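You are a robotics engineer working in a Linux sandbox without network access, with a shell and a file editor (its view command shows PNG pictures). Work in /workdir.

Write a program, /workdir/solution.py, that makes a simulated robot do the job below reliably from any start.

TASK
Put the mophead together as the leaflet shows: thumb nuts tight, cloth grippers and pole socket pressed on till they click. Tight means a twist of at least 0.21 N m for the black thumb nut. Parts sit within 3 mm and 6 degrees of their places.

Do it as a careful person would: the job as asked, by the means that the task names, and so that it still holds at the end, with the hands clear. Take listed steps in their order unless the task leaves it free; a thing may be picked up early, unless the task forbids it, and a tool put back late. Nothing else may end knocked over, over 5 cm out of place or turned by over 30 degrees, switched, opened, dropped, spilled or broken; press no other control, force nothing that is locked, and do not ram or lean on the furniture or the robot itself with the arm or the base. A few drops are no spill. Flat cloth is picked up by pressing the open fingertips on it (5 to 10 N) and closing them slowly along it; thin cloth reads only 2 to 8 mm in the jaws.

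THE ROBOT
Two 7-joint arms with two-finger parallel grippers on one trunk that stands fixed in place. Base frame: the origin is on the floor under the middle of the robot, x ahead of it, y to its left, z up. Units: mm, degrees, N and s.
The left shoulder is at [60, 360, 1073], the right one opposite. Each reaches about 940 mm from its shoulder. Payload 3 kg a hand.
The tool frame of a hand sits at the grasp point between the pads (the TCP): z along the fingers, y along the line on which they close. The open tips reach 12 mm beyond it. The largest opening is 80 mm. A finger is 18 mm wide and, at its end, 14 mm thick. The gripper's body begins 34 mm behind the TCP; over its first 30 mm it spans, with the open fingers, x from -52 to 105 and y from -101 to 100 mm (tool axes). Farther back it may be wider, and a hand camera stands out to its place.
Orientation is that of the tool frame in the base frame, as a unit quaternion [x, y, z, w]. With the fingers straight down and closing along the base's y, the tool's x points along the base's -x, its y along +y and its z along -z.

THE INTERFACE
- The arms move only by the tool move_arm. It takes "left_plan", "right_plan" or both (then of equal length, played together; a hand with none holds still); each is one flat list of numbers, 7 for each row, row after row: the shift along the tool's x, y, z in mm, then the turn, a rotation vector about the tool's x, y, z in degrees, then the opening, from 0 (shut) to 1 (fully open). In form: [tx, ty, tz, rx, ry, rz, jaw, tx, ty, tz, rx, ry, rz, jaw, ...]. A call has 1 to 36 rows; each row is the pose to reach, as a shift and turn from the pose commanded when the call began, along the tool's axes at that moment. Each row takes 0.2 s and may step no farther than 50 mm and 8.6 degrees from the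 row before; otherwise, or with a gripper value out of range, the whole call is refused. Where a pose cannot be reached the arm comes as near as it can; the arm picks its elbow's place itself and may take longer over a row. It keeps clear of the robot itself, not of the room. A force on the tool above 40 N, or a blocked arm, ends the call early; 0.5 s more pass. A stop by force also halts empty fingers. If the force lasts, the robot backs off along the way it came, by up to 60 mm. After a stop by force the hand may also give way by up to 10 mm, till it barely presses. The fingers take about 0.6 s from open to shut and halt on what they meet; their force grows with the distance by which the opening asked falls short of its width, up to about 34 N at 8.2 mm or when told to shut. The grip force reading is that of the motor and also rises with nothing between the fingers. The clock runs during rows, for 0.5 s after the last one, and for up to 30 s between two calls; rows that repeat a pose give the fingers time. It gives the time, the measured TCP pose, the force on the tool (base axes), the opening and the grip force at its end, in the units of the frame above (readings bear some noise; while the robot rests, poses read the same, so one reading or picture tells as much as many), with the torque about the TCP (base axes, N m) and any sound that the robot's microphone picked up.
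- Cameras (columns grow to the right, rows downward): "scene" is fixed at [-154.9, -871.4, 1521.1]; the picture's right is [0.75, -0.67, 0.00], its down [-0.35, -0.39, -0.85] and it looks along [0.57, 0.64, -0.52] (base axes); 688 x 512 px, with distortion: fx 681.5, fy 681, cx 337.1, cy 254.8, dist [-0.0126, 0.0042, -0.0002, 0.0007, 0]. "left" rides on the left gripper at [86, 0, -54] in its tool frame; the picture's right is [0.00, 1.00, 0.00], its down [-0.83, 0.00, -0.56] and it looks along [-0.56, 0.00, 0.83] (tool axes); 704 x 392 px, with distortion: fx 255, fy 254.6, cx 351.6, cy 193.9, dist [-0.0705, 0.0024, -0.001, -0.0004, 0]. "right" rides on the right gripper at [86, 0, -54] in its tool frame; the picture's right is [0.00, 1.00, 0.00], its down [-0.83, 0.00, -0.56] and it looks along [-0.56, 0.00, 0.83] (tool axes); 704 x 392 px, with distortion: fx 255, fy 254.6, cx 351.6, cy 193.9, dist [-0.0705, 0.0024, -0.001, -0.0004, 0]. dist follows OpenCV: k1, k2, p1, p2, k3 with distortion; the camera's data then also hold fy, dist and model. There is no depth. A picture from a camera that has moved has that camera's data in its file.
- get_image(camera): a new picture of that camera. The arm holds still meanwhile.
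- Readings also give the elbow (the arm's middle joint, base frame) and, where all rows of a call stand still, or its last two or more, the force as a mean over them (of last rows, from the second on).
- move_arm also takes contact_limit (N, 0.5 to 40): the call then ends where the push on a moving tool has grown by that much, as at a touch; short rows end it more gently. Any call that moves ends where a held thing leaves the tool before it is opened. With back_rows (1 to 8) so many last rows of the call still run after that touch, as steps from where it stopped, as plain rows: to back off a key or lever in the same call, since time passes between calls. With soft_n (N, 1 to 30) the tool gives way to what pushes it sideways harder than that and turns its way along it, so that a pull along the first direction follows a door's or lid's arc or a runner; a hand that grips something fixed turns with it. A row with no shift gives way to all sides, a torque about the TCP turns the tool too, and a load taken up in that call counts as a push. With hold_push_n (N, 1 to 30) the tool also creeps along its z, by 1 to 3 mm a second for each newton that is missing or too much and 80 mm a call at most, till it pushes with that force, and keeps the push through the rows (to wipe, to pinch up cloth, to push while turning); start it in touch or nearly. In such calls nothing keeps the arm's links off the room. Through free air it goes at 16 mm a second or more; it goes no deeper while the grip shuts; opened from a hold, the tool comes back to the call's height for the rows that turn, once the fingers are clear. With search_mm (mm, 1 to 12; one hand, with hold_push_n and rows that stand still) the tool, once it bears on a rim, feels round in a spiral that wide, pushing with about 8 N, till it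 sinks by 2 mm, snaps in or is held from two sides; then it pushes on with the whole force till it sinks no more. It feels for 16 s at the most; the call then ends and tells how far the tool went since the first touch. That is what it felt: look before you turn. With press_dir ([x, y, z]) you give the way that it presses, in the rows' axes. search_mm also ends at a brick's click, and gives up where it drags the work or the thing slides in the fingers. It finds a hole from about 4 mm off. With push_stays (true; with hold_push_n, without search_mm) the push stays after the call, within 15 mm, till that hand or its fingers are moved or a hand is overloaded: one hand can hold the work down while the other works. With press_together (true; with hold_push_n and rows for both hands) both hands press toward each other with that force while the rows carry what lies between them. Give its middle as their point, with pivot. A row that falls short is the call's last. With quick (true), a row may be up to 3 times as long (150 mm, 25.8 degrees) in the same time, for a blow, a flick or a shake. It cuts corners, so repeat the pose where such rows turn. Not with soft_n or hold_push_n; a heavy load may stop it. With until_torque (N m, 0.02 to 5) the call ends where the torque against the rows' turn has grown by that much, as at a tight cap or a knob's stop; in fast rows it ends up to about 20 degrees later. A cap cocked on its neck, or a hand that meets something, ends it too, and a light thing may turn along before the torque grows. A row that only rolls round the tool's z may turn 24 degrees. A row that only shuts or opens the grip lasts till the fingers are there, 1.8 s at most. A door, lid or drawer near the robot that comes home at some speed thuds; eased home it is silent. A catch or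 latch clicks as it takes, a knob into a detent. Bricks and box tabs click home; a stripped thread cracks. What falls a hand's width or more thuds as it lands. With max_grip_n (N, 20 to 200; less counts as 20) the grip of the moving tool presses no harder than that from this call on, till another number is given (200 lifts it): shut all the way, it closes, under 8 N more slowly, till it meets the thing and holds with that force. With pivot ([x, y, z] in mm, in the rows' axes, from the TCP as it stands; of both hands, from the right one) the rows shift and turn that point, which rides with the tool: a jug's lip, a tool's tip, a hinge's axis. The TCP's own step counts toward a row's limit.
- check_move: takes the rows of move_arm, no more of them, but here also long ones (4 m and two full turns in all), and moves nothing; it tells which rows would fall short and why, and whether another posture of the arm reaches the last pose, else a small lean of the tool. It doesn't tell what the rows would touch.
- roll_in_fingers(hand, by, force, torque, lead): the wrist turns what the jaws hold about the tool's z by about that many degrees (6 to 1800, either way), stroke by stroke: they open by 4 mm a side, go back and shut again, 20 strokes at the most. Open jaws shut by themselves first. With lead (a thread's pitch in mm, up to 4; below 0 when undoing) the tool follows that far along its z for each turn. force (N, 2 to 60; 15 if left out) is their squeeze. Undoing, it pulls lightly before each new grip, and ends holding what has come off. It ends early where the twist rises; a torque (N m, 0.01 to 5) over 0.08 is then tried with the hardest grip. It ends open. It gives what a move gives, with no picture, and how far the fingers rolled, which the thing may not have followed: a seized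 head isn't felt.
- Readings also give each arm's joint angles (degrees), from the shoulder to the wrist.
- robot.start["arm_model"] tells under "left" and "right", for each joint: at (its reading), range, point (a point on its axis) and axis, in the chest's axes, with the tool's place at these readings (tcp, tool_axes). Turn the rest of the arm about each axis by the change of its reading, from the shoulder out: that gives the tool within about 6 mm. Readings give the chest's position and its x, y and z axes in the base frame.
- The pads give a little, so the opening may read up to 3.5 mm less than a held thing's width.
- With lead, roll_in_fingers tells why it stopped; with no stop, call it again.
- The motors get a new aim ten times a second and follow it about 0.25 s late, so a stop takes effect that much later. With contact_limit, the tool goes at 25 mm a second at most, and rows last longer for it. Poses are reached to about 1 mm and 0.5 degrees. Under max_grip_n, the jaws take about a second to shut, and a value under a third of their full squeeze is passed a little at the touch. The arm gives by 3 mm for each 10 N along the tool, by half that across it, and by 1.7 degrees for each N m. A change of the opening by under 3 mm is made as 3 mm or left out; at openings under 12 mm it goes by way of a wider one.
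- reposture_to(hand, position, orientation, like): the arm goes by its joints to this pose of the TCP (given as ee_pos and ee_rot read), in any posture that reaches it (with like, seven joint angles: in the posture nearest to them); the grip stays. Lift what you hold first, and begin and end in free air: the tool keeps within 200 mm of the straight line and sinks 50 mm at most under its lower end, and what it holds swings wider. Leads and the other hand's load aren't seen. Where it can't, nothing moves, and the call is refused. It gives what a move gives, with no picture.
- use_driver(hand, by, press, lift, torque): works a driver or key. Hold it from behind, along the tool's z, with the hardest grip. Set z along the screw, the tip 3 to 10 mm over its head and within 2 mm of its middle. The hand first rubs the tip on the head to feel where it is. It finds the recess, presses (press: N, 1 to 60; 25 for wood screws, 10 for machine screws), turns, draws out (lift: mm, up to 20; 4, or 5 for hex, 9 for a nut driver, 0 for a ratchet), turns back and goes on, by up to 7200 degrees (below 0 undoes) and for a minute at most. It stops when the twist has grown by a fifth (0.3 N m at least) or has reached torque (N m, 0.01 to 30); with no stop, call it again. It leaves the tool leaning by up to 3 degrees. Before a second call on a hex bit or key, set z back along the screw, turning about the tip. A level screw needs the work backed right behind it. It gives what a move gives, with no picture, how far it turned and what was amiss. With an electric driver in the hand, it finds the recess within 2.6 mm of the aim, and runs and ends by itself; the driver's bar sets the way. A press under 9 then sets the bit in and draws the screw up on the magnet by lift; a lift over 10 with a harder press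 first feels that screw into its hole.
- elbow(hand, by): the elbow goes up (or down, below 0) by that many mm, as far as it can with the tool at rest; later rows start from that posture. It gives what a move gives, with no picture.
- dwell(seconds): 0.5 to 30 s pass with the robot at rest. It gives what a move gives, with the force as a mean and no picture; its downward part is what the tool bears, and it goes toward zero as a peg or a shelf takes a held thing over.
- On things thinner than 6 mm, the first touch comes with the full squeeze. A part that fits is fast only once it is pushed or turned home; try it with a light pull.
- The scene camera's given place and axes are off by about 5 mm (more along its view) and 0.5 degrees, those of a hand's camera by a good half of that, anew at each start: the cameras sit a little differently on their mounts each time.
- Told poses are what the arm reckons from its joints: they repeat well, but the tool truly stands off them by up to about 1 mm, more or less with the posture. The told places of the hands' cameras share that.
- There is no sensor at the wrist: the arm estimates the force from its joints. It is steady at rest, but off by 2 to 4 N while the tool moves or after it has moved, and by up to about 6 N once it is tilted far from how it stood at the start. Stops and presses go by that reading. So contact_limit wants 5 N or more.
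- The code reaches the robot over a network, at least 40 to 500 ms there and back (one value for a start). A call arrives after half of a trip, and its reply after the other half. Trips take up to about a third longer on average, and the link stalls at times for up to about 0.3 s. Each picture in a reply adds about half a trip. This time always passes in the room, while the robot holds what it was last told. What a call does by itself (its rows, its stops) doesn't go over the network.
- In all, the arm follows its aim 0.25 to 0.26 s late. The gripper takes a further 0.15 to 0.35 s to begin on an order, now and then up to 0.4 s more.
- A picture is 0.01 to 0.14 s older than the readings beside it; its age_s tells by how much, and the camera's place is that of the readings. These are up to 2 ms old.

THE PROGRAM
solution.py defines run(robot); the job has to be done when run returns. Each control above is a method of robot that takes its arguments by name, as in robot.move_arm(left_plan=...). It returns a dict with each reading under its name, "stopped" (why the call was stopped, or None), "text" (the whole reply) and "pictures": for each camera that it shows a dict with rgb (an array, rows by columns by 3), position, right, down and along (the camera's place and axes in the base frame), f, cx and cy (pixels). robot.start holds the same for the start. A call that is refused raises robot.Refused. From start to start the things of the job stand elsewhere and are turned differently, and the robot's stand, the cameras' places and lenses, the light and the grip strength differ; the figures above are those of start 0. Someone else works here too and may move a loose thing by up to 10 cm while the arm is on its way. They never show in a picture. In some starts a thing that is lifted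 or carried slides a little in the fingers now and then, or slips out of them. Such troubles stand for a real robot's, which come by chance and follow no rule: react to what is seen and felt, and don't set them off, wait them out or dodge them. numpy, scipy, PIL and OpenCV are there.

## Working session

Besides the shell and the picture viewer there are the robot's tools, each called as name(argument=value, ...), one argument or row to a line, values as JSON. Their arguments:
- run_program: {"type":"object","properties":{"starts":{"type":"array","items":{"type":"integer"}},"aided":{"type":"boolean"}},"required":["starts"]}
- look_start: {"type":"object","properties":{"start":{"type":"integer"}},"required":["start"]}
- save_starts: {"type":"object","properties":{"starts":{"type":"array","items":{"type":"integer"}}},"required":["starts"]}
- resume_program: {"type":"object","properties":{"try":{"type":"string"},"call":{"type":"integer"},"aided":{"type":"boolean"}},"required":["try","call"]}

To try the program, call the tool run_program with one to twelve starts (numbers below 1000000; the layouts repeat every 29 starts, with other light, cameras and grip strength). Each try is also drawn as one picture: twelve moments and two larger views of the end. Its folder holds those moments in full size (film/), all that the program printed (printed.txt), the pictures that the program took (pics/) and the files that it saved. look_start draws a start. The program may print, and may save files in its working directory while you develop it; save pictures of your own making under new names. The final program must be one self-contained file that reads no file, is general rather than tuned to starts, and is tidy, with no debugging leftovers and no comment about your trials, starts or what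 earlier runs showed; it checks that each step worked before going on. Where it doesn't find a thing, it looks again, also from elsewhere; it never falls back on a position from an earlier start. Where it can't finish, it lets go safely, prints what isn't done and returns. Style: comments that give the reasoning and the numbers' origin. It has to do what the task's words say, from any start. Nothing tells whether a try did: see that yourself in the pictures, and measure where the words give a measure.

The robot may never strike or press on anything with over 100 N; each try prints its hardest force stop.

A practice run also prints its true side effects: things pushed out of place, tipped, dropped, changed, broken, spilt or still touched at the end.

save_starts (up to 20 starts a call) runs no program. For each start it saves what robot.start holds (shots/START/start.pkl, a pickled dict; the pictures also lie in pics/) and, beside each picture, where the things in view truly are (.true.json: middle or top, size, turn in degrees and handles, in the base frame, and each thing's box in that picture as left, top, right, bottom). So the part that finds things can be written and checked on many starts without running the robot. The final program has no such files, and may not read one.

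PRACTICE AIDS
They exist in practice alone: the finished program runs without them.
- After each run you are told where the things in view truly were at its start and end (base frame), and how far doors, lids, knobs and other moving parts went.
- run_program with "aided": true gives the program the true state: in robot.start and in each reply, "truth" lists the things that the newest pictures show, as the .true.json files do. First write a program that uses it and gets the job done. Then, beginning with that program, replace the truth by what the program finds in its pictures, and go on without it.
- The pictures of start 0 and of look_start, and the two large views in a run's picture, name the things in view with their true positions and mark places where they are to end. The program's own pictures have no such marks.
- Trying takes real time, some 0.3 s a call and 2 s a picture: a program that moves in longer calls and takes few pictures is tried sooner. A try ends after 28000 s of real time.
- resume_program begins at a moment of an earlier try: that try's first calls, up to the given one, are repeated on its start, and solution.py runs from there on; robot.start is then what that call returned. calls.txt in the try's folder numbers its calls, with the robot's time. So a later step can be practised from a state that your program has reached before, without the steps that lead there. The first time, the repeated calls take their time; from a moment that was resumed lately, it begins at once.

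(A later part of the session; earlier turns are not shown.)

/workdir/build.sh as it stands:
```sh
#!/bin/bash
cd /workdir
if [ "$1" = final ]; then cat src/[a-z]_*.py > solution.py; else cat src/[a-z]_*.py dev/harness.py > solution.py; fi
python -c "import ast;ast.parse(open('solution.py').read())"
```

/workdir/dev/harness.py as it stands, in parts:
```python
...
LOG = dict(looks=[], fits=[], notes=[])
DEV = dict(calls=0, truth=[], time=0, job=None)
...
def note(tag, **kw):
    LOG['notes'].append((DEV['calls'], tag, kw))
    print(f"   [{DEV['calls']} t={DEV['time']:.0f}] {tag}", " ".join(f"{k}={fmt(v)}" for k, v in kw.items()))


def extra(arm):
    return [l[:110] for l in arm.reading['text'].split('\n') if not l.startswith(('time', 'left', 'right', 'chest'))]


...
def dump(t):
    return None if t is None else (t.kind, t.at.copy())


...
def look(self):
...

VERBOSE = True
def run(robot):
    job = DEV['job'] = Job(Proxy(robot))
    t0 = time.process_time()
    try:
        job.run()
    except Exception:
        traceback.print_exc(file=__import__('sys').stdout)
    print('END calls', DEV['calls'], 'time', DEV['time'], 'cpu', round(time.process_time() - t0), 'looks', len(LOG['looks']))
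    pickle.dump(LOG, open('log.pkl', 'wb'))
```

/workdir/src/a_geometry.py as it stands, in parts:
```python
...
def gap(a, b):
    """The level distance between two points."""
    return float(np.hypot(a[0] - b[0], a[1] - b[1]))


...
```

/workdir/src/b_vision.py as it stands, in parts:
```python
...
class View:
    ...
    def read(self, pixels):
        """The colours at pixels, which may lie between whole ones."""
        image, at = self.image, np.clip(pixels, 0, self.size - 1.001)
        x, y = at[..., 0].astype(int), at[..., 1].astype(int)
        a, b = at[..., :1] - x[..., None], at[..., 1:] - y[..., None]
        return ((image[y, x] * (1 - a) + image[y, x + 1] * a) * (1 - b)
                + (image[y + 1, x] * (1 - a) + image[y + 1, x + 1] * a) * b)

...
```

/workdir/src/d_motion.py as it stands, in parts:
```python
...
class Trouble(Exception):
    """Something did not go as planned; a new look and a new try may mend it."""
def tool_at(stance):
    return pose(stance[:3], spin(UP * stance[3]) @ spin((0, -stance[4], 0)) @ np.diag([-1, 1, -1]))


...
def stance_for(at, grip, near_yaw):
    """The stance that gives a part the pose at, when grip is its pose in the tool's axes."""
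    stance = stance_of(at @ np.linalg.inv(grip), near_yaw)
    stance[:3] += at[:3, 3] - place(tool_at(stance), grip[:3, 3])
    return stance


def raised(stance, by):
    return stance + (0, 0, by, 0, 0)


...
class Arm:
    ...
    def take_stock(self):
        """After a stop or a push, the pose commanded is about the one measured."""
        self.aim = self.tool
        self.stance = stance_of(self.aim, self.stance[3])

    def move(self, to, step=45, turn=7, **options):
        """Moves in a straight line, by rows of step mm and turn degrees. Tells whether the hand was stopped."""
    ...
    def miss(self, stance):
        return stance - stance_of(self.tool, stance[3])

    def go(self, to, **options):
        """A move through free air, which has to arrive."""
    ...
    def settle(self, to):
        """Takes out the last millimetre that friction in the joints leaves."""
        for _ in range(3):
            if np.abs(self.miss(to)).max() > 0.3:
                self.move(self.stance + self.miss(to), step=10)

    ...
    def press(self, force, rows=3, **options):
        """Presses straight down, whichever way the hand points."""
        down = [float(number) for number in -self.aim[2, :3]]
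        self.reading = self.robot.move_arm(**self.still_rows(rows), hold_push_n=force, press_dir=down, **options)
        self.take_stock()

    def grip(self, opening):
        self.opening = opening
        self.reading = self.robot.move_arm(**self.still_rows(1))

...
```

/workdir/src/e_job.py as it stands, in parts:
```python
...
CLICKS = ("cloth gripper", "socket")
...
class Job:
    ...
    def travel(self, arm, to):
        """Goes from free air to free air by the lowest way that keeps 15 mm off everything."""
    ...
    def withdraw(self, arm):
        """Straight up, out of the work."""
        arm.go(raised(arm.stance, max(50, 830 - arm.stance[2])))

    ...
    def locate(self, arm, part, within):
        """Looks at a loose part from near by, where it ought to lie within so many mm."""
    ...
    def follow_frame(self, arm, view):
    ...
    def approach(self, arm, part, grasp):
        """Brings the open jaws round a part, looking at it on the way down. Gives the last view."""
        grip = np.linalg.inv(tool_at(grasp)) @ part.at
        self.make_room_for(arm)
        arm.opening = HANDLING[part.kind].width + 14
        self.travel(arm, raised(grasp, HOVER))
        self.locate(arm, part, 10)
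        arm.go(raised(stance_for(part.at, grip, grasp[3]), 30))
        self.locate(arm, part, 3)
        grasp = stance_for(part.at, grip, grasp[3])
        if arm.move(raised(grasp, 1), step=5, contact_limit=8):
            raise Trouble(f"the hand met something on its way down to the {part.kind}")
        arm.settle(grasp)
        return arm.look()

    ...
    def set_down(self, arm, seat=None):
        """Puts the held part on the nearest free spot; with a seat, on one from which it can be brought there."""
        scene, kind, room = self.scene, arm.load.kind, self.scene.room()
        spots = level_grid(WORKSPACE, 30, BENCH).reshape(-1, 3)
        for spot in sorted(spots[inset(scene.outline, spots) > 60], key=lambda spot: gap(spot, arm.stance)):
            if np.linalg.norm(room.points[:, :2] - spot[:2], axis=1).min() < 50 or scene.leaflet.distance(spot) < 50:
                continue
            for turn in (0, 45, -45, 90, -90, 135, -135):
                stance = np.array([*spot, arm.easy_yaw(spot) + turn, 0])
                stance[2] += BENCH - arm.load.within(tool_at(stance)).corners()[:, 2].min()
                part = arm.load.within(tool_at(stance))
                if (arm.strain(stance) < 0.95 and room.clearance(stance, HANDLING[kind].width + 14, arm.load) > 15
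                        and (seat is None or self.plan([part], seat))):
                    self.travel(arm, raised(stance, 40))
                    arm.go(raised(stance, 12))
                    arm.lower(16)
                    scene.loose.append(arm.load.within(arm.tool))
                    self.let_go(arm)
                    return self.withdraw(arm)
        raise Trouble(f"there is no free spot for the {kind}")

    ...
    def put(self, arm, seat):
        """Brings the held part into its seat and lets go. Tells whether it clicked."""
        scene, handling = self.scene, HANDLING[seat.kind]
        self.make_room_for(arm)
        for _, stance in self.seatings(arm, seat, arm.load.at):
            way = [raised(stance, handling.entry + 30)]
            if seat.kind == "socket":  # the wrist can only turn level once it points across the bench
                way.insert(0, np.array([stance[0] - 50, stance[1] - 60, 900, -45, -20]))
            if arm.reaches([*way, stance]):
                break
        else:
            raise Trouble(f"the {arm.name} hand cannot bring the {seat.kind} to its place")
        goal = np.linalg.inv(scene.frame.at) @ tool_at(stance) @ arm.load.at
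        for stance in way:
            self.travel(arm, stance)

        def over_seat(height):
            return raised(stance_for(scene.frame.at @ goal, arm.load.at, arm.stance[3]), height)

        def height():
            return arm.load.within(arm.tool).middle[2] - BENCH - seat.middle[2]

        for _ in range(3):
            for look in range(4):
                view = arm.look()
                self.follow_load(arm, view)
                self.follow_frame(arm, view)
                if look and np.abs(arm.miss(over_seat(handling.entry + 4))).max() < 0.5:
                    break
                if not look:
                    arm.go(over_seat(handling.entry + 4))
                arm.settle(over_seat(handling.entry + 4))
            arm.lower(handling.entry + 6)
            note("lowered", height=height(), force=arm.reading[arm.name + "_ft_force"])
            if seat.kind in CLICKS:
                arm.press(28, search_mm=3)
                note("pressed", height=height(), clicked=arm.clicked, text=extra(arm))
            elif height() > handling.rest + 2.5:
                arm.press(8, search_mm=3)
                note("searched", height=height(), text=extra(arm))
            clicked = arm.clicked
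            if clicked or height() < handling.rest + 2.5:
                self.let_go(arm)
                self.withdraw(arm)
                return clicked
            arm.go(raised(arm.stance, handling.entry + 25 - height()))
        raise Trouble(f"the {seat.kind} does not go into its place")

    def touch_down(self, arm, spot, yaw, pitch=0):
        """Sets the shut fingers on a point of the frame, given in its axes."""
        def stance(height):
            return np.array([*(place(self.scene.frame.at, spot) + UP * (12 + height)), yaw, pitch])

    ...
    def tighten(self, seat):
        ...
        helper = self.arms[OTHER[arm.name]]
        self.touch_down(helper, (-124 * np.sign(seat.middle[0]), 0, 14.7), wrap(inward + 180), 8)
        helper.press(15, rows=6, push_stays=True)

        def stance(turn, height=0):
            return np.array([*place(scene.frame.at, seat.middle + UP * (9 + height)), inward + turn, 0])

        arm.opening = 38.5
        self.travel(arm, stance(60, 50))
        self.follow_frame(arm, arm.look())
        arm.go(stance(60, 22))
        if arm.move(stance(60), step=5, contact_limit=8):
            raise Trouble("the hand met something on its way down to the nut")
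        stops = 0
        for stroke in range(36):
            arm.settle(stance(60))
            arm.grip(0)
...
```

```bash
cd /workdir && python - <<'EOF'
s=open('src/e_job.py').read()
s=s.replace('''        arm.go(raised(stance_for(part.at, grip, grasp[3]), 30))
        self.locate(arm, part, 3)
        grasp = stance_for(part.at, grip, grasp[3])
''','''        grasp = stance_for(part.at, grip, grasp[3])
        arm.go(raised(grasp, 30))
''')
a=s.index('''            if seat.kind in CLICKS:
                arm.press(28, search_mm=3)''')
b=s.index('''            if clicked or height() < handling.rest + 2.5:''')
s=s[:a]+'''            clicked = arm.clicked
            if height() > handling.rest + 2.5:
                arm.press(8, search_mm=3)
                clicked = arm.clicked
                note("searched", height=height(), text=extra(arm)[:1])
            if seat.kind in CLICKS and not clicked and height() < handling.rest + 2.5:
                arm.press(28, rows=12)
                clicked = arm.clicked
                note("pressed", height=height(), clicked=arm.clicked, force=arm.reading[arm.name + "_ft_force"])
'''+s[b:]
a=s.index('''        self.travel(arm, stance(60, 50))''')
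b=s.index('''        self.withdraw(arm)
        helper.go(''')
s=s[:a]+'''        self.travel(arm, stance(0, 50))
        self.follow_frame(arm, arm.look())
        arm.go(stance(0, 22))
        if arm.move(stance(0), step=5, contact_limit=8):
            raise Trouble("the hand met something on its way down to the nut")
        stops = 0
        for call in range(12):
            arm.go(stance(0))
            arm.settle(stance(0))
            arm.reading = self.robot.roll_in_fingers(hand=arm.name, by=360, lead=1, torque=0.35)
            arm.take_stock()
            stops = stops + 1 if "rose to the torque" in arm.reading["text"] else 0
            note("roll", n=call, hand=arm.name, miss=arm.miss(stance(0)), text=extra(arm), nut=nut_truth(arm))
            if stops == 2:
                break
        arm.go(stance(30))
        arm.grip(0)
        arm.move(stance(-30), turn=4)
        note("slip", nut=nut_truth(arm), grip=arm.reading[arm.name + "_grip_force"], moment=arm.reading[arm.name + "_moment"])
        arm.grip(38.5)
'''+s[b:]
s=s.replace('''            if seat.kind == "socket":  # the wrist can only turn level once it points across the bench
                way.insert(0, np.array([stance[0] - 50, stance[1] - 60, 900, -45, -20]))
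''','''            if seat.kind == "socket":  # the wrist can only turn level once it points across the bench
                back = way[0] - (*(90 * tool_at(stance)[:3, 2]), 0, 0)
                way = [np.array([stance[0] - 50, stance[1] - 60, 900, -45, -20]), back]
''')
s=s.replace('''                self.follow_frame(arm, view)
                if look and''','''                if seat.kind != "socket" or not look:
                    self.follow_frame(arm, view)
                if look and''')
s=s.replace('''                if not look:
                    arm.go(over_seat(handling.entry + 4))
''','''                if not look:
                    arm.go(over_seat(height()))
                    arm.go(over_seat(handling.entry + 4))
''')
open('src/e_job.py','w').write(s)
s=open('dev/harness.py').read()
s=s.replace("VERBOSE = True\n",'''def nut_truth(arm):
    arm.look()
    t = min([t for t in DEV['truth'] if t['name'] == 'black thumb nut'], key=lambda t: gap(t['centre'], arm.stance))
    return t['centre'], t['yaw']

VERBOSE = True
''')
s=s.replace("    pickle.dump(LOG, open('log.pkl', 'wb'))","    pickle.dump(LOG, open('log.pkl', 'wb'))\n    print('.' * 3000)")
open('dev/harness.py','w').write(s)
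EOF
sed -i "s/    print('.' \* 3000)//" dev/harness.py; ./build.sh
```

```text
(no output)
```

run_program(
  starts=[1,2,3,4,5,6],
  aided=true,
)

```text
start 1: the program ran to its end; ended at 822 s after 515 calls; force stops 0; side effects: none; picture: runs/019_start1/film.png
truly, at the start (base frame, mm): mop frame middle [483.0, 62.0, 764.0], turned -91.0 degrees; swivel post middle [384.0, 273.0, 768.0], turned -180.0 degrees; keeper plate middle [370.0, 102.0, 756.0], turned -91.0 degrees; yellow marker ring middle [443.0, -141.0, 746.0], turned 48.0 degrees; pole socket middle [589.0, 54.0, 754.0], turned -35.0 degrees; black thumb nut middle [359.0, -28.0, 746.0], turned 118.0 degrees; black thumb nut middle [276.0, 142.0, 746.0], turned 90.0 degrees; cloth gripper middle [484.0, 337.0, 748.0], turned 62.0 degrees; cloth gripper middle [596.0, 251.0, 748.0], turned 77.0 degrees; cloth gripper middle [293.0, -126.0, 748.0], turned -12.0 degrees; cloth gripper middle [580.0, -28.0, 748.0], turned -84.0 degrees; new filter middle [550.0, 390.0, 770.0], turned -90.0 degrees; wooden rest middle [370.0, 102.0, 746.0], turned -91.0 degrees; vacuum motor unit middle [630.0, 500.0, 808.0], turned -90.0 degrees; scrap tray middle [660.0, 355.0, 755.0], turned -90.0 degrees; mophead leaflet middle [744.0, 65.0, 873.0], turned -89.0 degrees
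truly, at the end (base frame, mm): mop frame middle [480.0, 50.0, 764.0], turned -127.0 degrees; swivel post middle [480.0, 50.0, 783.0], turned 53.0 degrees; keeper plate middle [480.0, 50.0, 773.0], turned -127.0 degrees; yellow marker ring middle [479.0, 50.0, 783.0], turned 41.0 degrees; pole socket middle [590.0, 52.0, 754.0], turned -126.0 degrees; black thumb nut middle [451.0, 11.0, 789.0], turned 161.0 degrees; black thumb nut middle [509.0, 88.0, 789.0], turned -66.0 degrees; cloth gripper middle [563.0, 117.0, 757.0], turned 71.0 degrees; cloth gripper middle [521.0, 148.0, 756.0], turned 11.0 degrees; cloth gripper middle [397.0, -17.0, 756.0], turned -94.0 degrees; cloth gripper middle [439.0, -48.0, 756.0], turned -76.0 degrees; mophead leaflet middle [744.0, 65.0, 873.0], turned -89.0 degrees; wooden rest middle [370.0, 102.0, 746.0], turned -91.0 degrees; new filter middle [550.0, 390.0, 770.0], turned -90.0 degrees; scrap tray middle [660.0, 355.0, 755.0], turned -90.0 degrees; crevice nozzle middle [780.0, 320.0, 762.0], turned -90.0 degrees
t tight
   [456 t=743] locate kind=ring look=109 share=0.97 n=130 moved=[-1.9 -1.2  0. ] err=[-0.4 -0.5  0. ]
   [464 t=752] true_grip kind=ring look=111 grip=[-0.2  0.   8.7] d=[-0.5 -0.9  0. ] tilt=0 dyaw=0 w=29.10
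   [468 t=756] true_grip kind=ring look=112 grip=[-0.2  0.   8.7] d=[-0.2 -0.1 -0.5] tilt=0 dyaw=0 w=29.10
   [468 t=756] follow_frame kind=frame look=112 share=0.77 n=827 moved=[-0.1  0.   0. ] err=[-0.2  0.   0. ]
   [474 t=762] true_grip kind=ring look=113 grip=[-0.2  0.   8.7] d=[ 0.  -0.3 -0.4] tilt=0 dyaw=0 w=29.10
   [474 t=762] follow_frame kind=frame look=113 share=0.77 n=719 moved=[-0.4  0.   0. ] err=[-0.5  0.1  0. ]
   [475 t=765] lowered height=-0.00 force=[0.6, 0.5, 0.4]
   [478 t=767] follow_frame kind=frame look=114 share=0.71 n=928 moved=[ 0.1 -0.3  0. ] err=[-0.4 -0.3  0. ]
   [478 t=767] inspect kind=ring look=114 share=0.99 n=92 moved=[-1.2  0.1 -0. ] err=[-0.6 -0.2 -0. ]
   [478 t=767] inspect share=0.99 count=92 off=[-1.2  0.1 -0. ] tilt=2.78
   [482 t=774] locate kind=socket look=115 share=0.90 n=157 moved=[-0.1 -1.2  0. ] err=[-0.9  0.2  0. ]
   [488 t=781] bore r=9.45
socket: no hand can get at the socket
   [504 t=808] locate kind=socket look=122 share=0.91 n=158 moved=[-1.1 -0.1  0. ] err=[-0.8  0.1  0. ]
   [510 t=815] bore r=9.35
socket: no hand can get at the socket
Traceback (most recent call last):
  File "solution.py", line 1267, in run
    self.mount(seat)
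    ~~~~~~~~~~^^^^^^
  File "solution.py", line 1243, in mount
    arm = next((arm for arm in self.arms.values() if arm.load), None) or self.fetch(seat)
                                                                         ~~~~~~~~~~^^^^^^
  File "solution.py", line 1090, in fetch
    raise Trouble(f"no hand can get at the {seat.kind}")
<run_path>.Trouble: no hand can get at the socket

During handling of the above exception, another exception occurred:

Traceback (most recent call last):
  File "solution.py", line 1392, in run
    job.run()
    ~~~~~~~^^
  File "solution.py", line 1272, in run
    self.survey()
    ~~~~~~~~~~~^^
  File "solution.py", line 904, in survey
    self.travel(arm, eye_stance(eye, pitch))
    ~~~~~~~~~~~^^^^^^^^^^^^^^^^^^^^^^^^^^^^^
  File "solution.py", line 887, in travel
    arm.go(stance)
    ~~~~~~^^^^^^^^
  File "solution.py", line 756, in go
    raise Trouble(f"the {self.name} hand does not reach {to[:3].round()}")
<run_path>.Trouble: the left hand does not reach [441. 220. 967.]
END calls 515 time 821.9 cpu 39 looks 124

start 2: the program ran to its end; ended at 270 s after 153 calls; force stops 0; side effects: none; picture: runs/019_start2/film.png
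truly, at the start (base frame, mm): mop frame middle [524.0, 119.0, 764.0], turned -93.0 degrees; swivel post middle [527.0, 361.0, 768.0], turned 91.0 degrees; keeper plate middle [410.0, 102.0, 756.0], turned -96.0 degrees; yellow marker ring middle [364.0, -59.0, 746.0], turned -105.0 degrees; pole socket middle [333.0, 36.0, 754.0], turned -101.0 degrees; black thumb nut middle [399.0, 269.0, 746.0], turned -119.0 degrees; black thumb nut middle [330.0, -112.0, 746.0], turned 120.0 degrees; cloth gripper middle [343.0, 197.0, 748.0], turned 39.0 degrees; cloth gripper middle [648.0, 243.0, 748.0], turned -67.0 degrees; cloth gripper middle [578.0, 350.0, 748.0], turned 28.0 degrees; cloth gripper middle [510.0, -75.0, 748.0], turned 133.0 degrees; mophead leaflet middle [802.0, 82.0, 873.0], turned -91.0 degrees; new filter middle [600.0, 440.0, 770.0], turned -90.0 degrees; vacuum motor unit middle [680.0, 550.0, 808.0], turned -90.0 degrees; scrap tray middle [710.0, 405.0, 755.0], turned -90.0 degrees; crevice nozzle middle [830.0, 370.0, 762.0], turned -90.0 degrees
truly, at the end (base frame, mm): mop frame middle [523.0, 118.0, 764.0], turned -94.0 degrees; swivel post middle [527.0, 361.0, 768.0], turned 91.0 degrees; keeper plate middle [410.0, 102.0, 756.0], turned -96.0 degrees; yellow marker ring middle [364.0, -59.0, 746.0], turned -105.0 degrees; pole socket middle [333.0, 36.0, 754.0], turned -101.0 degrees; black thumb nut middle [399.0, 269.0, 746.0], turned -119.0 degrees; black thumb nut middle [330.0, -112.0, 746.0], turned 120.0 degrees; cloth gripper middle [490.0, 17.0, 756.0], turned 65.0 degrees; cloth gripper middle [557.0, 219.0, 756.0], turned -162.0 degrees; cloth gripper middle [578.0, 350.0, 748.0], turned 28.0 degrees; cloth gripper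 middle [542.0, 13.0, 756.0], turned 143.0 degrees; mophead leaflet middle [802.0, 82.0, 873.0], turned -91.0 degrees; scrap tray middle [710.0, 405.0, 755.0], turned -90.0 degrees; new filter middle [600.0, 440.0, 770.0], turned -90.0 degrees; crevice nozzle middle [830.0, 370.0, 762.0], turned -90.0 degrees; wooden rest middle [410.0, 102.0, 746.0], turned -96.0 degrees
[76 t=121] true_grip kind=cloth gripper look=24 grip=[-0.7  0.  12. ] d=[ 0.2 -0.6  0.3] tilt=0 dyaw=0 w=25.80
   [76 t=121] follow_frame kind=frame look=24 share=0.89 n=680 moved=[0.2 0.1 0. ] err=[0.9 0.3 0. ]
   [80 t=125] true_grip kind=cloth gripper look=25 grip=[-0.7  0.  12. ] d=[ 0.2 -0.6 -0.4] tilt=0 dyaw=0 w=25.80
   [80 t=125] follow_frame kind=frame look=25 share=0.90 n=696 moved=[-0.  -0.4  0. ] err=[ 0.8 -0.1  0. ]
   [81 t=127] lowered height=1.60 force=[0.1, -1.3, 4.8]
   [82 t=130] sound heard=['heard: snap']
   [82 t=130] pressed height=-0.09 clicked=True force=[-8.3, 6.1, 27.1]
   [86 t=135] follow_frame kind=frame look=26 share=0.83 n=683 moved=[ 0.2 -0.1  0. ] err=[-0.  -0.1  0. ]
   [86 t=135] inspect kind=cloth gripper look=26 share=1.00 n=98 moved=[-1.4  0.8  1.4] err=[-0.2  1.3  1.4]
   [86 t=135] inspect share=1.00 count=98 off=[-1.4  0.8  1.4] tilt=1.19
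   [88 t=139] locate kind=cloth gripper look=27 share=0.95 n=67 moved=[-0.7 -0.3  0. ] err=[-0.1  0.7  0. ]
   [96 t=149] true_grip kind=cloth gripper look=29 grip=[-0.1  0.  11.7] d=[ 0.3 -0.  -0.1] tilt=0 dyaw=0 w=26.00
   [100 t=155] true_grip kind=cloth gripper look=30 grip=[-0.1  0.  11.7] d=[-0.8 -0.7 -0. ] tilt=0 dyaw=0 w=26.00
   [100 t=155] follow_frame kind=frame look=30 share=0.94 n=413 moved=[ 0.8 -0.3  0. ] err=[ 0.7 -0.4  0. ]
   [106 t=161] true_grip kind=cloth gripper look=31 grip=[-0.1  0.  11.7] d=[-0.6 -0.5 -0.2] tilt=0 dyaw=0 w=28.50
   [106 t=161] follow_frame kind=frame look=31 share=0.96 n=338 moved=[0.  0.2 0. ] err=[ 0.7 -0.2  0. ]
   [107 t=163] lowered height=6.30 force=[0.7, 1.3, -1.8]
   [108 t=180] searched height=1.10 text=['the left tool went since the first touch: [-1.1, -1.1, -4.9]']
   [109 t=183] pressed height=0.10 clicked=False force=[-10.0, 0.3, 29.4]
   [113 t=188] follow_frame kind=frame look=32 share=0.86 n=469 moved=[-0.6 -2.   0. ] err=[ 1.2 -0.2  0. ]
   [113 t=188] inspect kind=cloth gripper look=32 share=0.99 n=98 moved=[-0.4  1.6  2.8] err=[-0.4  1.4  1.8]
   [113 t=188] inspect share=0.99 count=98 off=[-0.4  1.6  2.8] tilt=1.21
   [115 t=192] follow_frame kind=frame look=33 share=0.87 n=924 moved=[0.2 0.1 0. ] err=[ 1.4 -0.1  0. ]
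   [119 t=199] sound heard=['heard: snap']
   [119 t=199] pressed from above height=1.10 clicked=True
cloth gripper: no hand can get at the cloth gripper
cloth gripper: no hand can get at the cloth gripper
cloth gripper: no hand can get at the cloth gripper
gave up
END calls 153 time 269.8 cpu 52 looks 49

start 3: the program ran to its end; ended at 240 s after 184 calls; force stops 1, the hardest at 66 N; side effects: none; picture: runs/019_start3/film.png
truly, at the start (base frame, mm): mop frame middle [590.0, 5.0, 764.0], turned -90.0 degrees; swivel post middle [683.0, 176.0, 768.0], turned 98.0 degrees; keeper plate middle [479.0, -18.0, 756.0], turned -90.0 degrees; yellow marker ring middle [497.0, -128.0, 746.0], turned -80.0 degrees; pole socket middle [695.0, -23.0, 754.0], turned -38.0 degrees; black thumb nut middle [609.0, 183.0, 746.0], turned -99.0 degrees; black thumb nut middle [446.0, -205.0, 746.0], turned -21.0 degrees; cloth gripper middle [391.0, 84.0, 748.0], turned 97.0 degrees; cloth gripper middle [520.0, 221.0, 748.0], turned 171.0 degrees; cloth gripper middle [384.0, -80.0, 748.0], turned -149.0 degrees; cloth gripper middle [518.0, -184.0, 748.0], turned 35.0 degrees; new filter middle [650.0, 340.0, 770.0], turned -90.0 degrees; scrap tray middle [760.0, 305.0, 755.0], turned -90.0 degrees; mophead leaflet middle [844.0, 11.0, 873.0], turned -90.0 degrees; crevice nozzle middle [880.0, 270.0, 762.0], turned -90.0 degrees; vacuum motor unit middle [730.0, 450.0, 808.0], turned -90.0 degrees
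truly, at the end (base frame, mm): mop frame middle [588.0, 6.0, 764.0], turned -89.0 degrees; swivel post middle [588.0, 7.0, 783.0], turned 91.0 degrees; keeper plate middle [479.0, -18.0, 756.0], turned -90.0 degrees; yellow marker ring middle [497.0, -128.0, 746.0], turned -80.0 degrees; pole socket middle [695.0, -23.0, 754.0], turned -38.0 degrees; black thumb nut middle [609.0, 183.0, 746.0], turned -99.0 degrees; black thumb nut middle [446.0, -205.0, 746.0], turned -21.0 degrees; cloth gripper middle [561.0, 109.0, 756.0], turned 129.0 degrees; cloth gripper middle [613.0, 110.0, 756.0], turned -174.0 degrees; cloth gripper middle [563.0, -97.0, 756.0], turned 168.0 degrees; cloth gripper middle [615.0, -96.0, 756.0], turned 70.0 degrees; new filter middle [650.0, 340.0, 770.0], turned -90.0 degrees; scrap tray middle [760.0, 305.0, 755.0], turned -90.0 degrees; mophead leaflet middle [844.0, 11.0, 873.0], turned -90.0 degrees; vacuum motor unit middle [730.0, 450.0, 808.0], turned -90.0 degrees; wooden rest middle [479.0, -18.0, 746.0], turned -90.0 degrees
.00 count=101 off=[-1.6  1.9  2.1] tilt=0.74
   [102 t=140] locate kind=cloth gripper look=31 share=0.97 n=70 moved=[0.1 1.8 0. ] err=[0.7 2.2 0. ]
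   [108 t=145] true_grip kind=cloth gripper look=33 grip=[ 0.2  0.  11.8] d=[-2.7 -0.6 -0.3] tilt=0 dyaw=0 w=26.20
   [112 t=149] true_grip kind=cloth gripper look=34 grip=[-2.5  0.  11.5] d=[ 0.7 -0.4 -0.3] tilt=0 dyaw=0 w=26.20
   [112 t=149] follow_frame kind=frame look=34 share=0.87 n=366 moved=[0.5 0.6 0. ] err=[1.4 1.3 0. ]
   [117 t=153] true_grip kind=cloth gripper look=35 grip=[-2.5  0.  11.5] d=[ 1.1 -0.9 -0. ] tilt=0 dyaw=0 w=28.80
   [117 t=153] follow_frame kind=frame look=35 share=0.85 n=337 moved=[0.3 0.  0. ] err=[1.7 1.4 0. ]
   [118 t=155] lowered height=1.76 force=[-0.5, -1.1, 1.3]
   [119 t=158] sound heard=['heard: snap']
   [119 t=158] pressed height=0.08 clicked=True force=[-9.8, 5.5, 27.7]
   [123 t=162] follow_frame kind=frame look=36 share=0.77 n=483 moved=[-0.6  0.1  0. ] err=[1.  1.4 0. ]
   [123 t=162] inspect kind=cloth gripper look=36 share=0.99 n=101 moved=[-1.1  2.1  1.9] err=[-1.1  3.   1.9]
   [123 t=162] inspect share=0.99 count=101 off=[-1.1  2.1  1.9] tilt=0.97
   [125 t=164] locate kind=post look=37 share=0.98 n=126 moved=[-0.4  0.   0. ] err=[-0.   1.5  0. ]
   [133 t=172] true_grip kind=post look=39 grip=[ 0.7  0.  20.3] d=[-0.2 -0.8  0.1] tilt=0 dyaw=-0.52 w=17.90
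   [139 t=178] true_grip kind=post look=40 grip=[ 0.7  0.  20.3] d=[-0.6 -0.4 -0.3] tilt=0 dyaw=-0.09 w=17.90
   [139 t=178] follow_frame kind=frame look=40 share=0.87 n=833 moved=[-0.7 -0.1  0. ] err=[0.4 1.3 0. ]
   [145 t=183] true_grip kind=post look=41 grip=[ 0.7  0.  20.3] d=[-0.1 -0.8 -0.2] tilt=0 dyaw=-0.09 w=17.90
   [145 t=183] follow_frame kind=frame look=41 share=0.81 n=869 moved=[0.3 0.1 0. ] err=[0.6 1.4 0. ]
   [149 t=186] true_grip kind=post look=42 grip=[ 0.7  0.  20.3] d=[-0.  -0.4  0.2] tilt=0 dyaw=-0.11 w=17.90
   [149 t=186] follow_frame kind=frame look=42 share=0.80 n=869 moved=[ 0. -0.  0.] err=[0.6 1.4 0. ]
   [150 t=188] lowered height=-0.10 force=[-1.1, -0.6, 0.2]
   [153 t=191] follow_frame kind=frame look=43 share=0.88 n=867 moved=[ 0.  -0.1  0. ] err=[0.6 1.3 0. ]
   [153 t=191] inspect kind=post look=43 share=0.70 n=94 moved=[0.5 0.4 0.4] err=[1.2 0.7 0.4]
   [153 t=191] inspect share=0.70 count=94 off=[0.5 0.4 0.4] tilt=1.80
plate: no hand can get at the plate
plate: no loose plate is to be seen
plate: no loose plate is to be seen
gave up
END calls 184 time 240.2 cpu 40 looks 59

start 4: the program ran to its end; ended at 387 s after 231 calls; force stops 0; side effects: none; picture: runs/019_start4/film.png
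truly, at the start (base frame, mm): mop frame middle [558.0, 35.0, 764.0], turned 97.0 degrees; swivel post middle [331.0, 240.0, 768.0], turned 94.0 degrees; keeper plate middle [400.0, 38.0, 756.0], turned -88.0 degrees; yellow marker ring middle [409.0, -97.0, 746.0], turned 11.0 degrees; pole socket middle [573.0, -158.0, 754.0], turned -79.0 degrees; black thumb nut middle [430.0, 256.0, 746.0], turned 126.0 degrees; black thumb nut middle [337.0, -91.0, 746.0], turned -9.0 degrees; cloth gripper middle [430.0, 356.0, 748.0], turned 26.0 degrees; cloth gripper middle [629.0, 230.0, 748.0], turned -143.0 degrees; cloth gripper middle [529.0, 214.0, 748.0], turned 120.0 degrees; cloth gripper middle [328.0, -1.0, 748.0], turned -124.0 degrees; new filter middle [600.0, 390.0, 770.0], turned -90.0 degrees; mophead leaflet middle [778.0, 30.0, 873.0], turned -90.0 degrees; wooden rest middle [400.0, 38.0, 746.0], turned -88.0 degrees; scrap tray middle [710.0, 355.0, 755.0], turned -90.0 degrees; vacuum motor unit middle [680.0, 500.0, 808.0], turned -90.0 degrees
truly, at the end (base frame, mm): mop frame middle [558.0, 34.0, 764.0], turned 98.0 degrees; swivel post middle [558.0, 34.0, 783.0], turned 99.0 degrees; keeper plate middle [400.0, 38.0, 756.0], turned -88.0 degrees; yellow marker ring middle [409.0, -97.0, 746.0], turned 11.0 degrees; pole socket middle [573.0, -158.0, 754.0], turned -79.0 degrees; black thumb nut middle [430.0, 256.0, 746.0], turned 126.0 degrees; black thumb nut middle [337.0, -91.0, 746.0], turned -9.0 degrees; cloth gripper middle [518.0, 132.0, 756.0], turned 34.0 degrees; cloth gripper middle [569.0, 140.0, 756.0], turned 165.0 degrees; cloth gripper middle [547.0, -72.0, 756.0], turned 38.0 degrees; cloth gripper middle [598.0,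 -64.0, 756.0], turned 175.0 degrees; mophead leaflet middle [778.0, 30.0, 873.0], turned -90.0 degrees; scrap tray middle [710.0, 355.0, 755.0], turned -90.0 degrees; new filter middle [600.0, 390.0, 770.0], turned -90.0 degrees; crevice nozzle middle [830.0, 320.0, 762.0], turned -90.0 degrees; foam sleeve middle [830.0, 390.0, 762.0], turned -90.0 degrees
6  1.8] tilt=1.18
   [151 t=261] locate kind=cloth gripper look=42 share=0.99 n=70 moved=[-0.5  0.7  0. ] err=[-0.2  0.3  0. ]
   [158 t=270] true_grip kind=cloth gripper look=44 grip=[ 0.4  0.  11.9] d=[-0.3 -0.2  0.2] tilt=0 dyaw=0 w=25.70
   [162 t=274] true_grip kind=cloth gripper look=45 grip=[ 0.4  0.  11.9] d=[-0.3 -0.8  0.2] tilt=0 dyaw=0 w=25.70
   [162 t=274] follow_frame kind=frame look=45 share=0.90 n=433 moved=[ 0.4 -0.1  0. ] err=[0.4 0.3 0. ]
   [168 t=281] true_grip kind=cloth gripper look=46 grip=[ 0.4  0.  11.9] d=[-1.2 -0.3  0.3] tilt=0 dyaw=0 w=28.30
   [168 t=281] follow_frame kind=frame look=46 share=0.91 n=362 moved=[-0.8 -0.   0. ] err=[-0.4  0.3  0. ]
   [171 t=284] true_grip kind=cloth gripper look=47 grip=[ 0.4  0.  11.9] d=[-0.7 -0.1  0.1] tilt=0 dyaw=0 w=28.30
   [171 t=284] follow_frame kind=frame look=47 share=0.88 n=344 moved=[ 0.1 -0.   0. ] err=[-0.3  0.2  0. ]
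   [172 t=286] lowered height=1.30 force=[-0.2, 1.1, 4.2]
   [173 t=290] sound heard=['heard: snap']
   [173 t=290] pressed height=0.30 clicked=True force=[-9.5, 6.2, 28.7]
   [177 t=294] follow_frame kind=frame look=48 share=0.84 n=513 moved=[0.9 0.3 0. ] err=[0.7 0.5 0. ]
   [177 t=294] inspect kind=cloth gripper look=48 share=0.99 n=102 moved=[-1.6  1.5  2. ] err=[-1.4  1.2  2. ]
   [177 t=294] inspect share=0.99 count=102 off=[-1.6  1.5  2. ] tilt=0.61
   [179 t=298] locate kind=post look=49 share=0.97 n=122 moved=[0.2 0.5 0. ] err=[-0.2  0.3  0. ]
   [187 t=307] true_grip kind=post look=51 grip=[-0.1  0.  20.2] d=[ 0.5 -0.4  0.3] tilt=0 dyaw=0.51 w=17.70
   [193 t=315] true_grip kind=post look=52 grip=[-0.1  0.  20.2] d=[ 0.  -0.8  0.3] tilt=0 dyaw=0.76 w=17.70
   [193 t=315] follow_frame kind=frame look=52 share=0.94 n=506 moved=[-0.3 -0.4  0. ] err=[0.3 0.2 0. ]
   [196 t=318] true_grip kind=post look=53 grip=[-0.1  0.  20.2] d=[0.2 0.  0. ] tilt=0 dyaw=1.77 w=17.70
   [196 t=318] follow_frame kind=frame look=53 share=0.89 n=484 moved=[-0.1  0.   0. ] err=[0.2 0.2 0. ]
   [197 t=321] lowered height=0.10 force=[-1.6, -0.2, 1.2]
   [200 t=324] follow_frame kind=frame look=54 share=0.92 n=651 moved=[-0.4 -0.1  0. ] err=[-0.1  0.1  0. ]
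   [200 t=324] inspect kind=post look=54 share=0.81 n=90 moved=[-0.3  0.2  1.2] err=[-0.4  0.3  1.2]
   [200 t=324] inspect share=0.81 count=90 off=[-0.3  0.2  1.2] tilt=1.95
plate: no loose plate is to be seen
plate: no loose plate is to be seen
plate: no loose plate is to be seen
gave up
END calls 231 time 386.0 cpu 56 looks 70

start 5: the program ran to its end; ended at 750 s after 482 calls; force stops 2, the hardest at 56 N; side effects: none; picture: runs/019_start5/film.png
truly, at the start (base frame, mm): mop frame middle [530.0, -65.0, 764.0], turned -84.0 degrees; swivel post middle [528.0, 208.0, 768.0], turned -44.0 degrees; keeper plate middle [416.0, -119.0, 756.0], turned -98.0 degrees; yellow marker ring middle [331.0, -115.0, 746.0], turned -34.0 degrees; pole socket middle [458.0, -301.0, 754.0], turned -153.0 degrees; black thumb nut middle [427.0, 5.0, 746.0], turned 104.0 degrees; black thumb nut middle [334.0, 32.0, 746.0], turned 6.0 degrees; cloth gripper middle [591.0, 116.0, 748.0], turned -18.0 degrees; cloth gripper middle [395.0, 189.0, 748.0], turned 95.0 degrees; cloth gripper middle [631.0, 19.0, 748.0], turned 130.0 degrees; cloth gripper middle [337.0, -203.0, 748.0], turned -92.0 degrees; new filter middle [600.0, 240.0, 770.0], turned -90.0 degrees; scrap tray middle [710.0, 205.0, 755.0], turned -90.0 degrees; vacuum motor unit middle [680.0, 350.0, 808.0], turned -90.0 degrees; crevice nozzle middle [830.0, 170.0, 762.0], turned -90.0 degrees; foam sleeve middle [830.0, 240.0, 762.0], turned -90.0 degrees
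truly, at the end (base frame, mm): mop frame middle [536.0, -58.0, 764.0], turned -117.0 degrees; swivel post middle [536.0, -58.0, 783.0], turned -117.0 degrees; keeper plate middle [536.0, -58.0, 773.0], turned -117.0 degrees; yellow marker ring middle [536.0, -58.0, 783.0], turned -46.0 degrees; pole socket middle [536.0, -58.0, 826.0], turned -117.0 degrees; black thumb nut middle [514.0, -101.0, 789.0], turned 125.0 degrees; black thumb nut middle [558.0, -15.0, 788.0], turned 58.0 degrees; cloth gripper middle [560.0, 46.0, 757.0], turned -61.0 degrees; cloth gripper middle [606.0, 22.0, 756.0], turned 72.0 degrees; cloth gripper middle [466.0, -138.0, 756.0], turned 148.0 degrees; cloth gripper middle [512.0, -162.0, 756.0], turned -134.0 degrees; dosing cup middle [605.0, 545.0, 768.0], turned -90.0 degrees; vacuum motor unit middle [680.0, 350.0, 808.0], turned -90.0 degrees; new filter middle [600.0, 240.0, 770.0], turned -90.0 degrees; clogged filter middle [750.0, 440.0, 770.0], turned -90.0 degrees
1 -0.4 -0.3] tilt=0 dyaw=0 w=28.90
   [423 t=667] true_grip kind=ring look=99 grip=[0.1 0.  7.5] d=[-0.2 -0.6  0.1] tilt=0 dyaw=0 w=28.90
   [423 t=667] follow_frame kind=frame look=99 share=0.68 n=781 moved=[0.7 0.2 0. ] err=[-0.2 -0.2  0. ]
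   [429 t=674] true_grip kind=ring look=100 grip=[0.1 0.  7.5] d=[-0.2 -0.2  0.2] tilt=0 dyaw=0 w=28.90
   [429 t=674] follow_frame kind=frame look=100 share=0.65 n=715 moved=[-0.2 -0.1  0. ] err=[-0.4 -0.2  0. ]
   [430 t=677] lowered height=-0.20 force=[-1.5, -1.8, -1.0]
   [433 t=680] follow_frame kind=frame look=101 share=0.62 n=934 moved=[0.1 0.1 0. ] err=[-0.3 -0.2  0. ]
   [433 t=680] inspect kind=ring look=101 share=1.00 n=91 moved=[ 0.4 -0.3  0. ] err=[-0.9 -0.4  0. ]
   [433 t=680] inspect share=1.00 count=91 off=[ 0.4 -0.3  0. ] tilt=2.66
   [435 t=683] locate kind=socket look=102 share=0.80 n=208 moved=[-1.9  1.   0. ] err=[-0.4 -0.   0. ]
   [441 t=690] bore r=11.55
   [444 t=693] locate kind=socket look=104 share=0.88 n=193 moved=[0.4 0.  0. ] err=[-0. -0.  0.]
   [450 t=700] bore r=11.05
   [452 t=702] true_grip kind=socket look=106 grip=[-21.9   0.    2. ] d=[-0.1 -0.6  0.1] tilt=90 dyaw=0 w=27.00
   [457 t=711] true_grip kind=socket look=107 grip=[-21.9   0.    2. ] d=[ 1.4 -0.1  1.5] tilt=1 dyaw=0 w=27.00
   [457 t=711] follow_frame kind=frame look=107 share=0.86 n=278 moved=[-0.7 -2.8  0. ] err=[-1.  -2.9  0. ]
   [463 t=718] true_grip kind=socket look=108 grip=[-21.9   0.    2. ] d=[ 1.7 -0.   1.8] tilt=0 dyaw=0 w=27.00
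   [467 t=721] true_grip kind=socket look=109 grip=[-20.3   0.    3.8] d=[-0.3  0.5  0.4] tilt=0 dyaw=0 w=27.00
   [471 t=725] true_grip kind=socket look=110 grip=[-20.3   0.    3.8] d=[-0.4 -0.3  0.3] tilt=0 dyaw=0 w=27.00
   [475 t=730] lowered height=22.81 force=[-0.1, 0.3, -1.7]
   [476 t=736] stopped why=stopped in row 3 (right hand): it sank and bears again, or is held from two sides; the commanded pose is now the measured one
   [476 t=736] searched height=11.74 text=['the right tool went since the first touch: [-1.0, 2.4, -11.2]']
   [477 t=739] sound heard=['heard: snap']
   [477 t=739] pressed height=2.58 clicked=True force=[-2.2, -2.2, 29.9]
   [481 t=744] follow_frame kind=frame look=111 share=0.59 n=305 moved=[-0.1  0.4  0. ] err=[-1.1 -2.5  0. ]
   [481 t=744] inspect kind=socket look=111 share=0.96 n=101 moved=[ 0.   1.2 -0.5] err=[-1.1 -1.4 -1.5]
   [481 t=744] inspect share=0.96 count=101 off=[ 0.   1.2 -0.5] tilt=0.98
done
END calls 482 time 750.0 cpu 36 looks 112

start 6: the program ran to its end; ended at 267 s after 163 calls; force stops 0; side effects: mh grip1 is still touched; picture: runs/019_start6/film.png
truly, at the start (base frame, mm): mop frame middle [643.0, -85.0, 764.0], turned 90.0 degrees; swivel post middle [622.0, 174.0, 768.0], turned -51.0 degrees; keeper plate middle [460.0, -45.0, 756.0], turned -90.0 degrees; yellow marker ring middle [474.0, 90.0, 746.0], turned 4.0 degrees; pole socket middle [508.0, -233.0, 754.0], turned -49.0 degrees; black thumb nut middle [616.0, 107.0, 746.0], turned -15.0 degrees; black thumb nut middle [525.0, 84.0, 746.0], turned 58.0 degrees; cloth gripper middle [549.0, -96.0, 748.0], turned 44.0 degrees; cloth gripper middle [479.0, -143.0, 748.0], turned 73.0 degrees; cloth gripper middle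 [430.0, -231.0, 748.0], turned 27.0 degrees; cloth gripper middle [518.0, 26.0, 748.0], turned -25.0 degrees; new filter middle [650.0, 290.0, 770.0], turned -90.0 degrees; wooden rest middle [460.0, -45.0, 746.0], turned -90.0 degrees; mophead leaflet middle [837.0, -39.0, 873.0], turned -88.0 degrees; vacuum motor unit middle [730.0, 400.0, 808.0], turned -90.0 degrees; scrap tray middle [760.0, 255.0, 755.0], turned -90.0 degrees
truly, at the end (base frame, mm): mop frame middle [646.0, -83.0, 764.0], turned 90.0 degrees; swivel post middle [622.0, 174.0, 768.0], turned -51.0 degrees; keeper plate middle [460.0, -45.0, 756.0], turned -90.0 degrees; yellow marker ring middle [474.0, 90.0, 746.0], turned 4.0 degrees; pole socket middle [508.0, -233.0, 754.0], turned -49.0 degrees; black thumb nut middle [616.0, 107.0, 746.0], turned -15.0 degrees; black thumb nut middle [525.0, 84.0, 746.0], turned 58.0 degrees; cloth gripper middle [671.0, -186.0, 756.0], turned 97.0 degrees; cloth gripper middle [651.0, -180.0, 979.0], turned -35.0 degrees; cloth gripper middle [619.0, -186.0, 756.0], turned 11.0 degrees; cloth gripper middle [518.0, 26.0, 748.0], turned -25.0 degrees; new filter middle [650.0, 290.0, 770.0], turned -90.0 degrees; scrap tray middle [760.0, 255.0, 755.0], turned -90.0 degrees; mophead leaflet middle [837.0, -39.0, 873.0], turned -88.0 degrees; vacuum motor unit middle [730.0, 400.0, 808.0], turned -90.0 degrees; crevice nozzle middle [880.0, 220.0, 762.0], turned -90.0 degrees
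ame look=25 share=0.78 n=682 moved=[3.3 2.9 0. ] err=[-0.3  0.1  0. ]
   [75 t=138] inspect kind=cloth gripper look=25 share=0.99 n=98 moved=[-1.6 -2.   2.7] err=[-2.2 -2.   2.7]
   [75 t=138] inspect share=0.99 count=98 off=[-1.6 -2.   2.7] tilt=1.76
   [77 t=141] locate kind=cloth gripper look=26 share=0.95 n=67 moved=[-0.5 -2.1  0. ] err=[-0.6 -0.6  0. ]
   [83 t=147] true_grip kind=cloth gripper look=28 grip=[ 0.2  0.  12. ] d=[-2.6 -0.1 -0. ] tilt=0 dyaw=0 w=26.20
   [87 t=150] true_grip kind=cloth gripper look=29 grip=[-2.4  0.  12. ] d=[ 0.8 -0.4  0.2] tilt=0 dyaw=0 w=26.20
   [87 t=150] follow_frame kind=frame look=29 share=0.83 n=428 moved=[ 0.1 -0.1  0. ] err=[-0.2 -0.1  0. ]
   [93 t=156] true_grip kind=cloth gripper look=30 grip=[-2.4  0.  12. ] d=[0.6 0.5 0.1] tilt=0 dyaw=0 w=26.20
   [93 t=156] follow_frame kind=frame look=30 share=0.78 n=326 moved=[-0.4 -0.1  0. ] err=[-0.6 -0.2  0. ]
   [97 t=159] true_grip kind=cloth gripper look=31 grip=[-2.4  0.  12. ] d=[ 0.7 -0.2  0.3] tilt=0 dyaw=0 w=26.20
   [97 t=159] follow_frame kind=frame look=31 share=0.83 n=324 moved=[-0.   0.1  0. ] err=[-0.6 -0.   0. ]
   [98 t=161] lowered height=1.44 force=[0.1, -0.9, 0.7]
   [99 t=164] sound heard=['heard: snap']
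   [99 t=164] pressed height=0.04 clicked=True force=[-11.6, -4.5, 26.6]
   [103 t=169] follow_frame kind=frame look=32 share=0.73 n=460 moved=[ 0.2 -0.6  0. ] err=[-0.4  0.4  0. ]
   [103 t=169] inspect kind=cloth gripper look=32 share=0.98 n=99 moved=[-1.9 -2.4  2.9] err=[-2.3 -1.8  2.9]
   [103 t=169] inspect share=0.98 count=99 off=[-1.9 -2.4  2.9] tilt=1.23
cloth gripper: the cloth gripper does not sit in its place
   [117 t=201] locate kind=cloth gripper look=38 share=0.99 n=69 moved=[ 0.9 -2.   0. ] err=[-0.7 -0.8  0. ]
   [123 t=207] true_grip kind=cloth gripper look=40 grip=[-0.3  0.  11.8] d=[-1.1  0.1  0.3] tilt=0 dyaw=0 w=26.20
   [127 t=211] true_grip kind=cloth gripper look=41 grip=[-0.3  0.  11.8] d=[-1.3  0.1  0.6] tilt=0 dyaw=0 w=26.20
   [127 t=211] follow_frame kind=frame look=41 share=0.73 n=431 moved=[1.4 1.3 0. ] err=[-0.6  1.6  0. ]
cloth gripper: the right hand does not reach [ 618. -184.  779.]
   [147 t=248] true_grip kind=cloth gripper look=47 grip=[-0.3  0.  11.8] d=[-0.6 -0.3 -1.1] tilt=0 dyaw=0 w=26.20
   [147 t=248] follow_frame kind=frame look=47 share=0.75 n=431 moved=[1.4 1.1 0. ] err=[-0.5  1.3  0. ]
cloth gripper: the right hand does not reach [ 618. -185.  779.]
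gave up
END calls 163 time 266.9 cpu 65 looks 53
```

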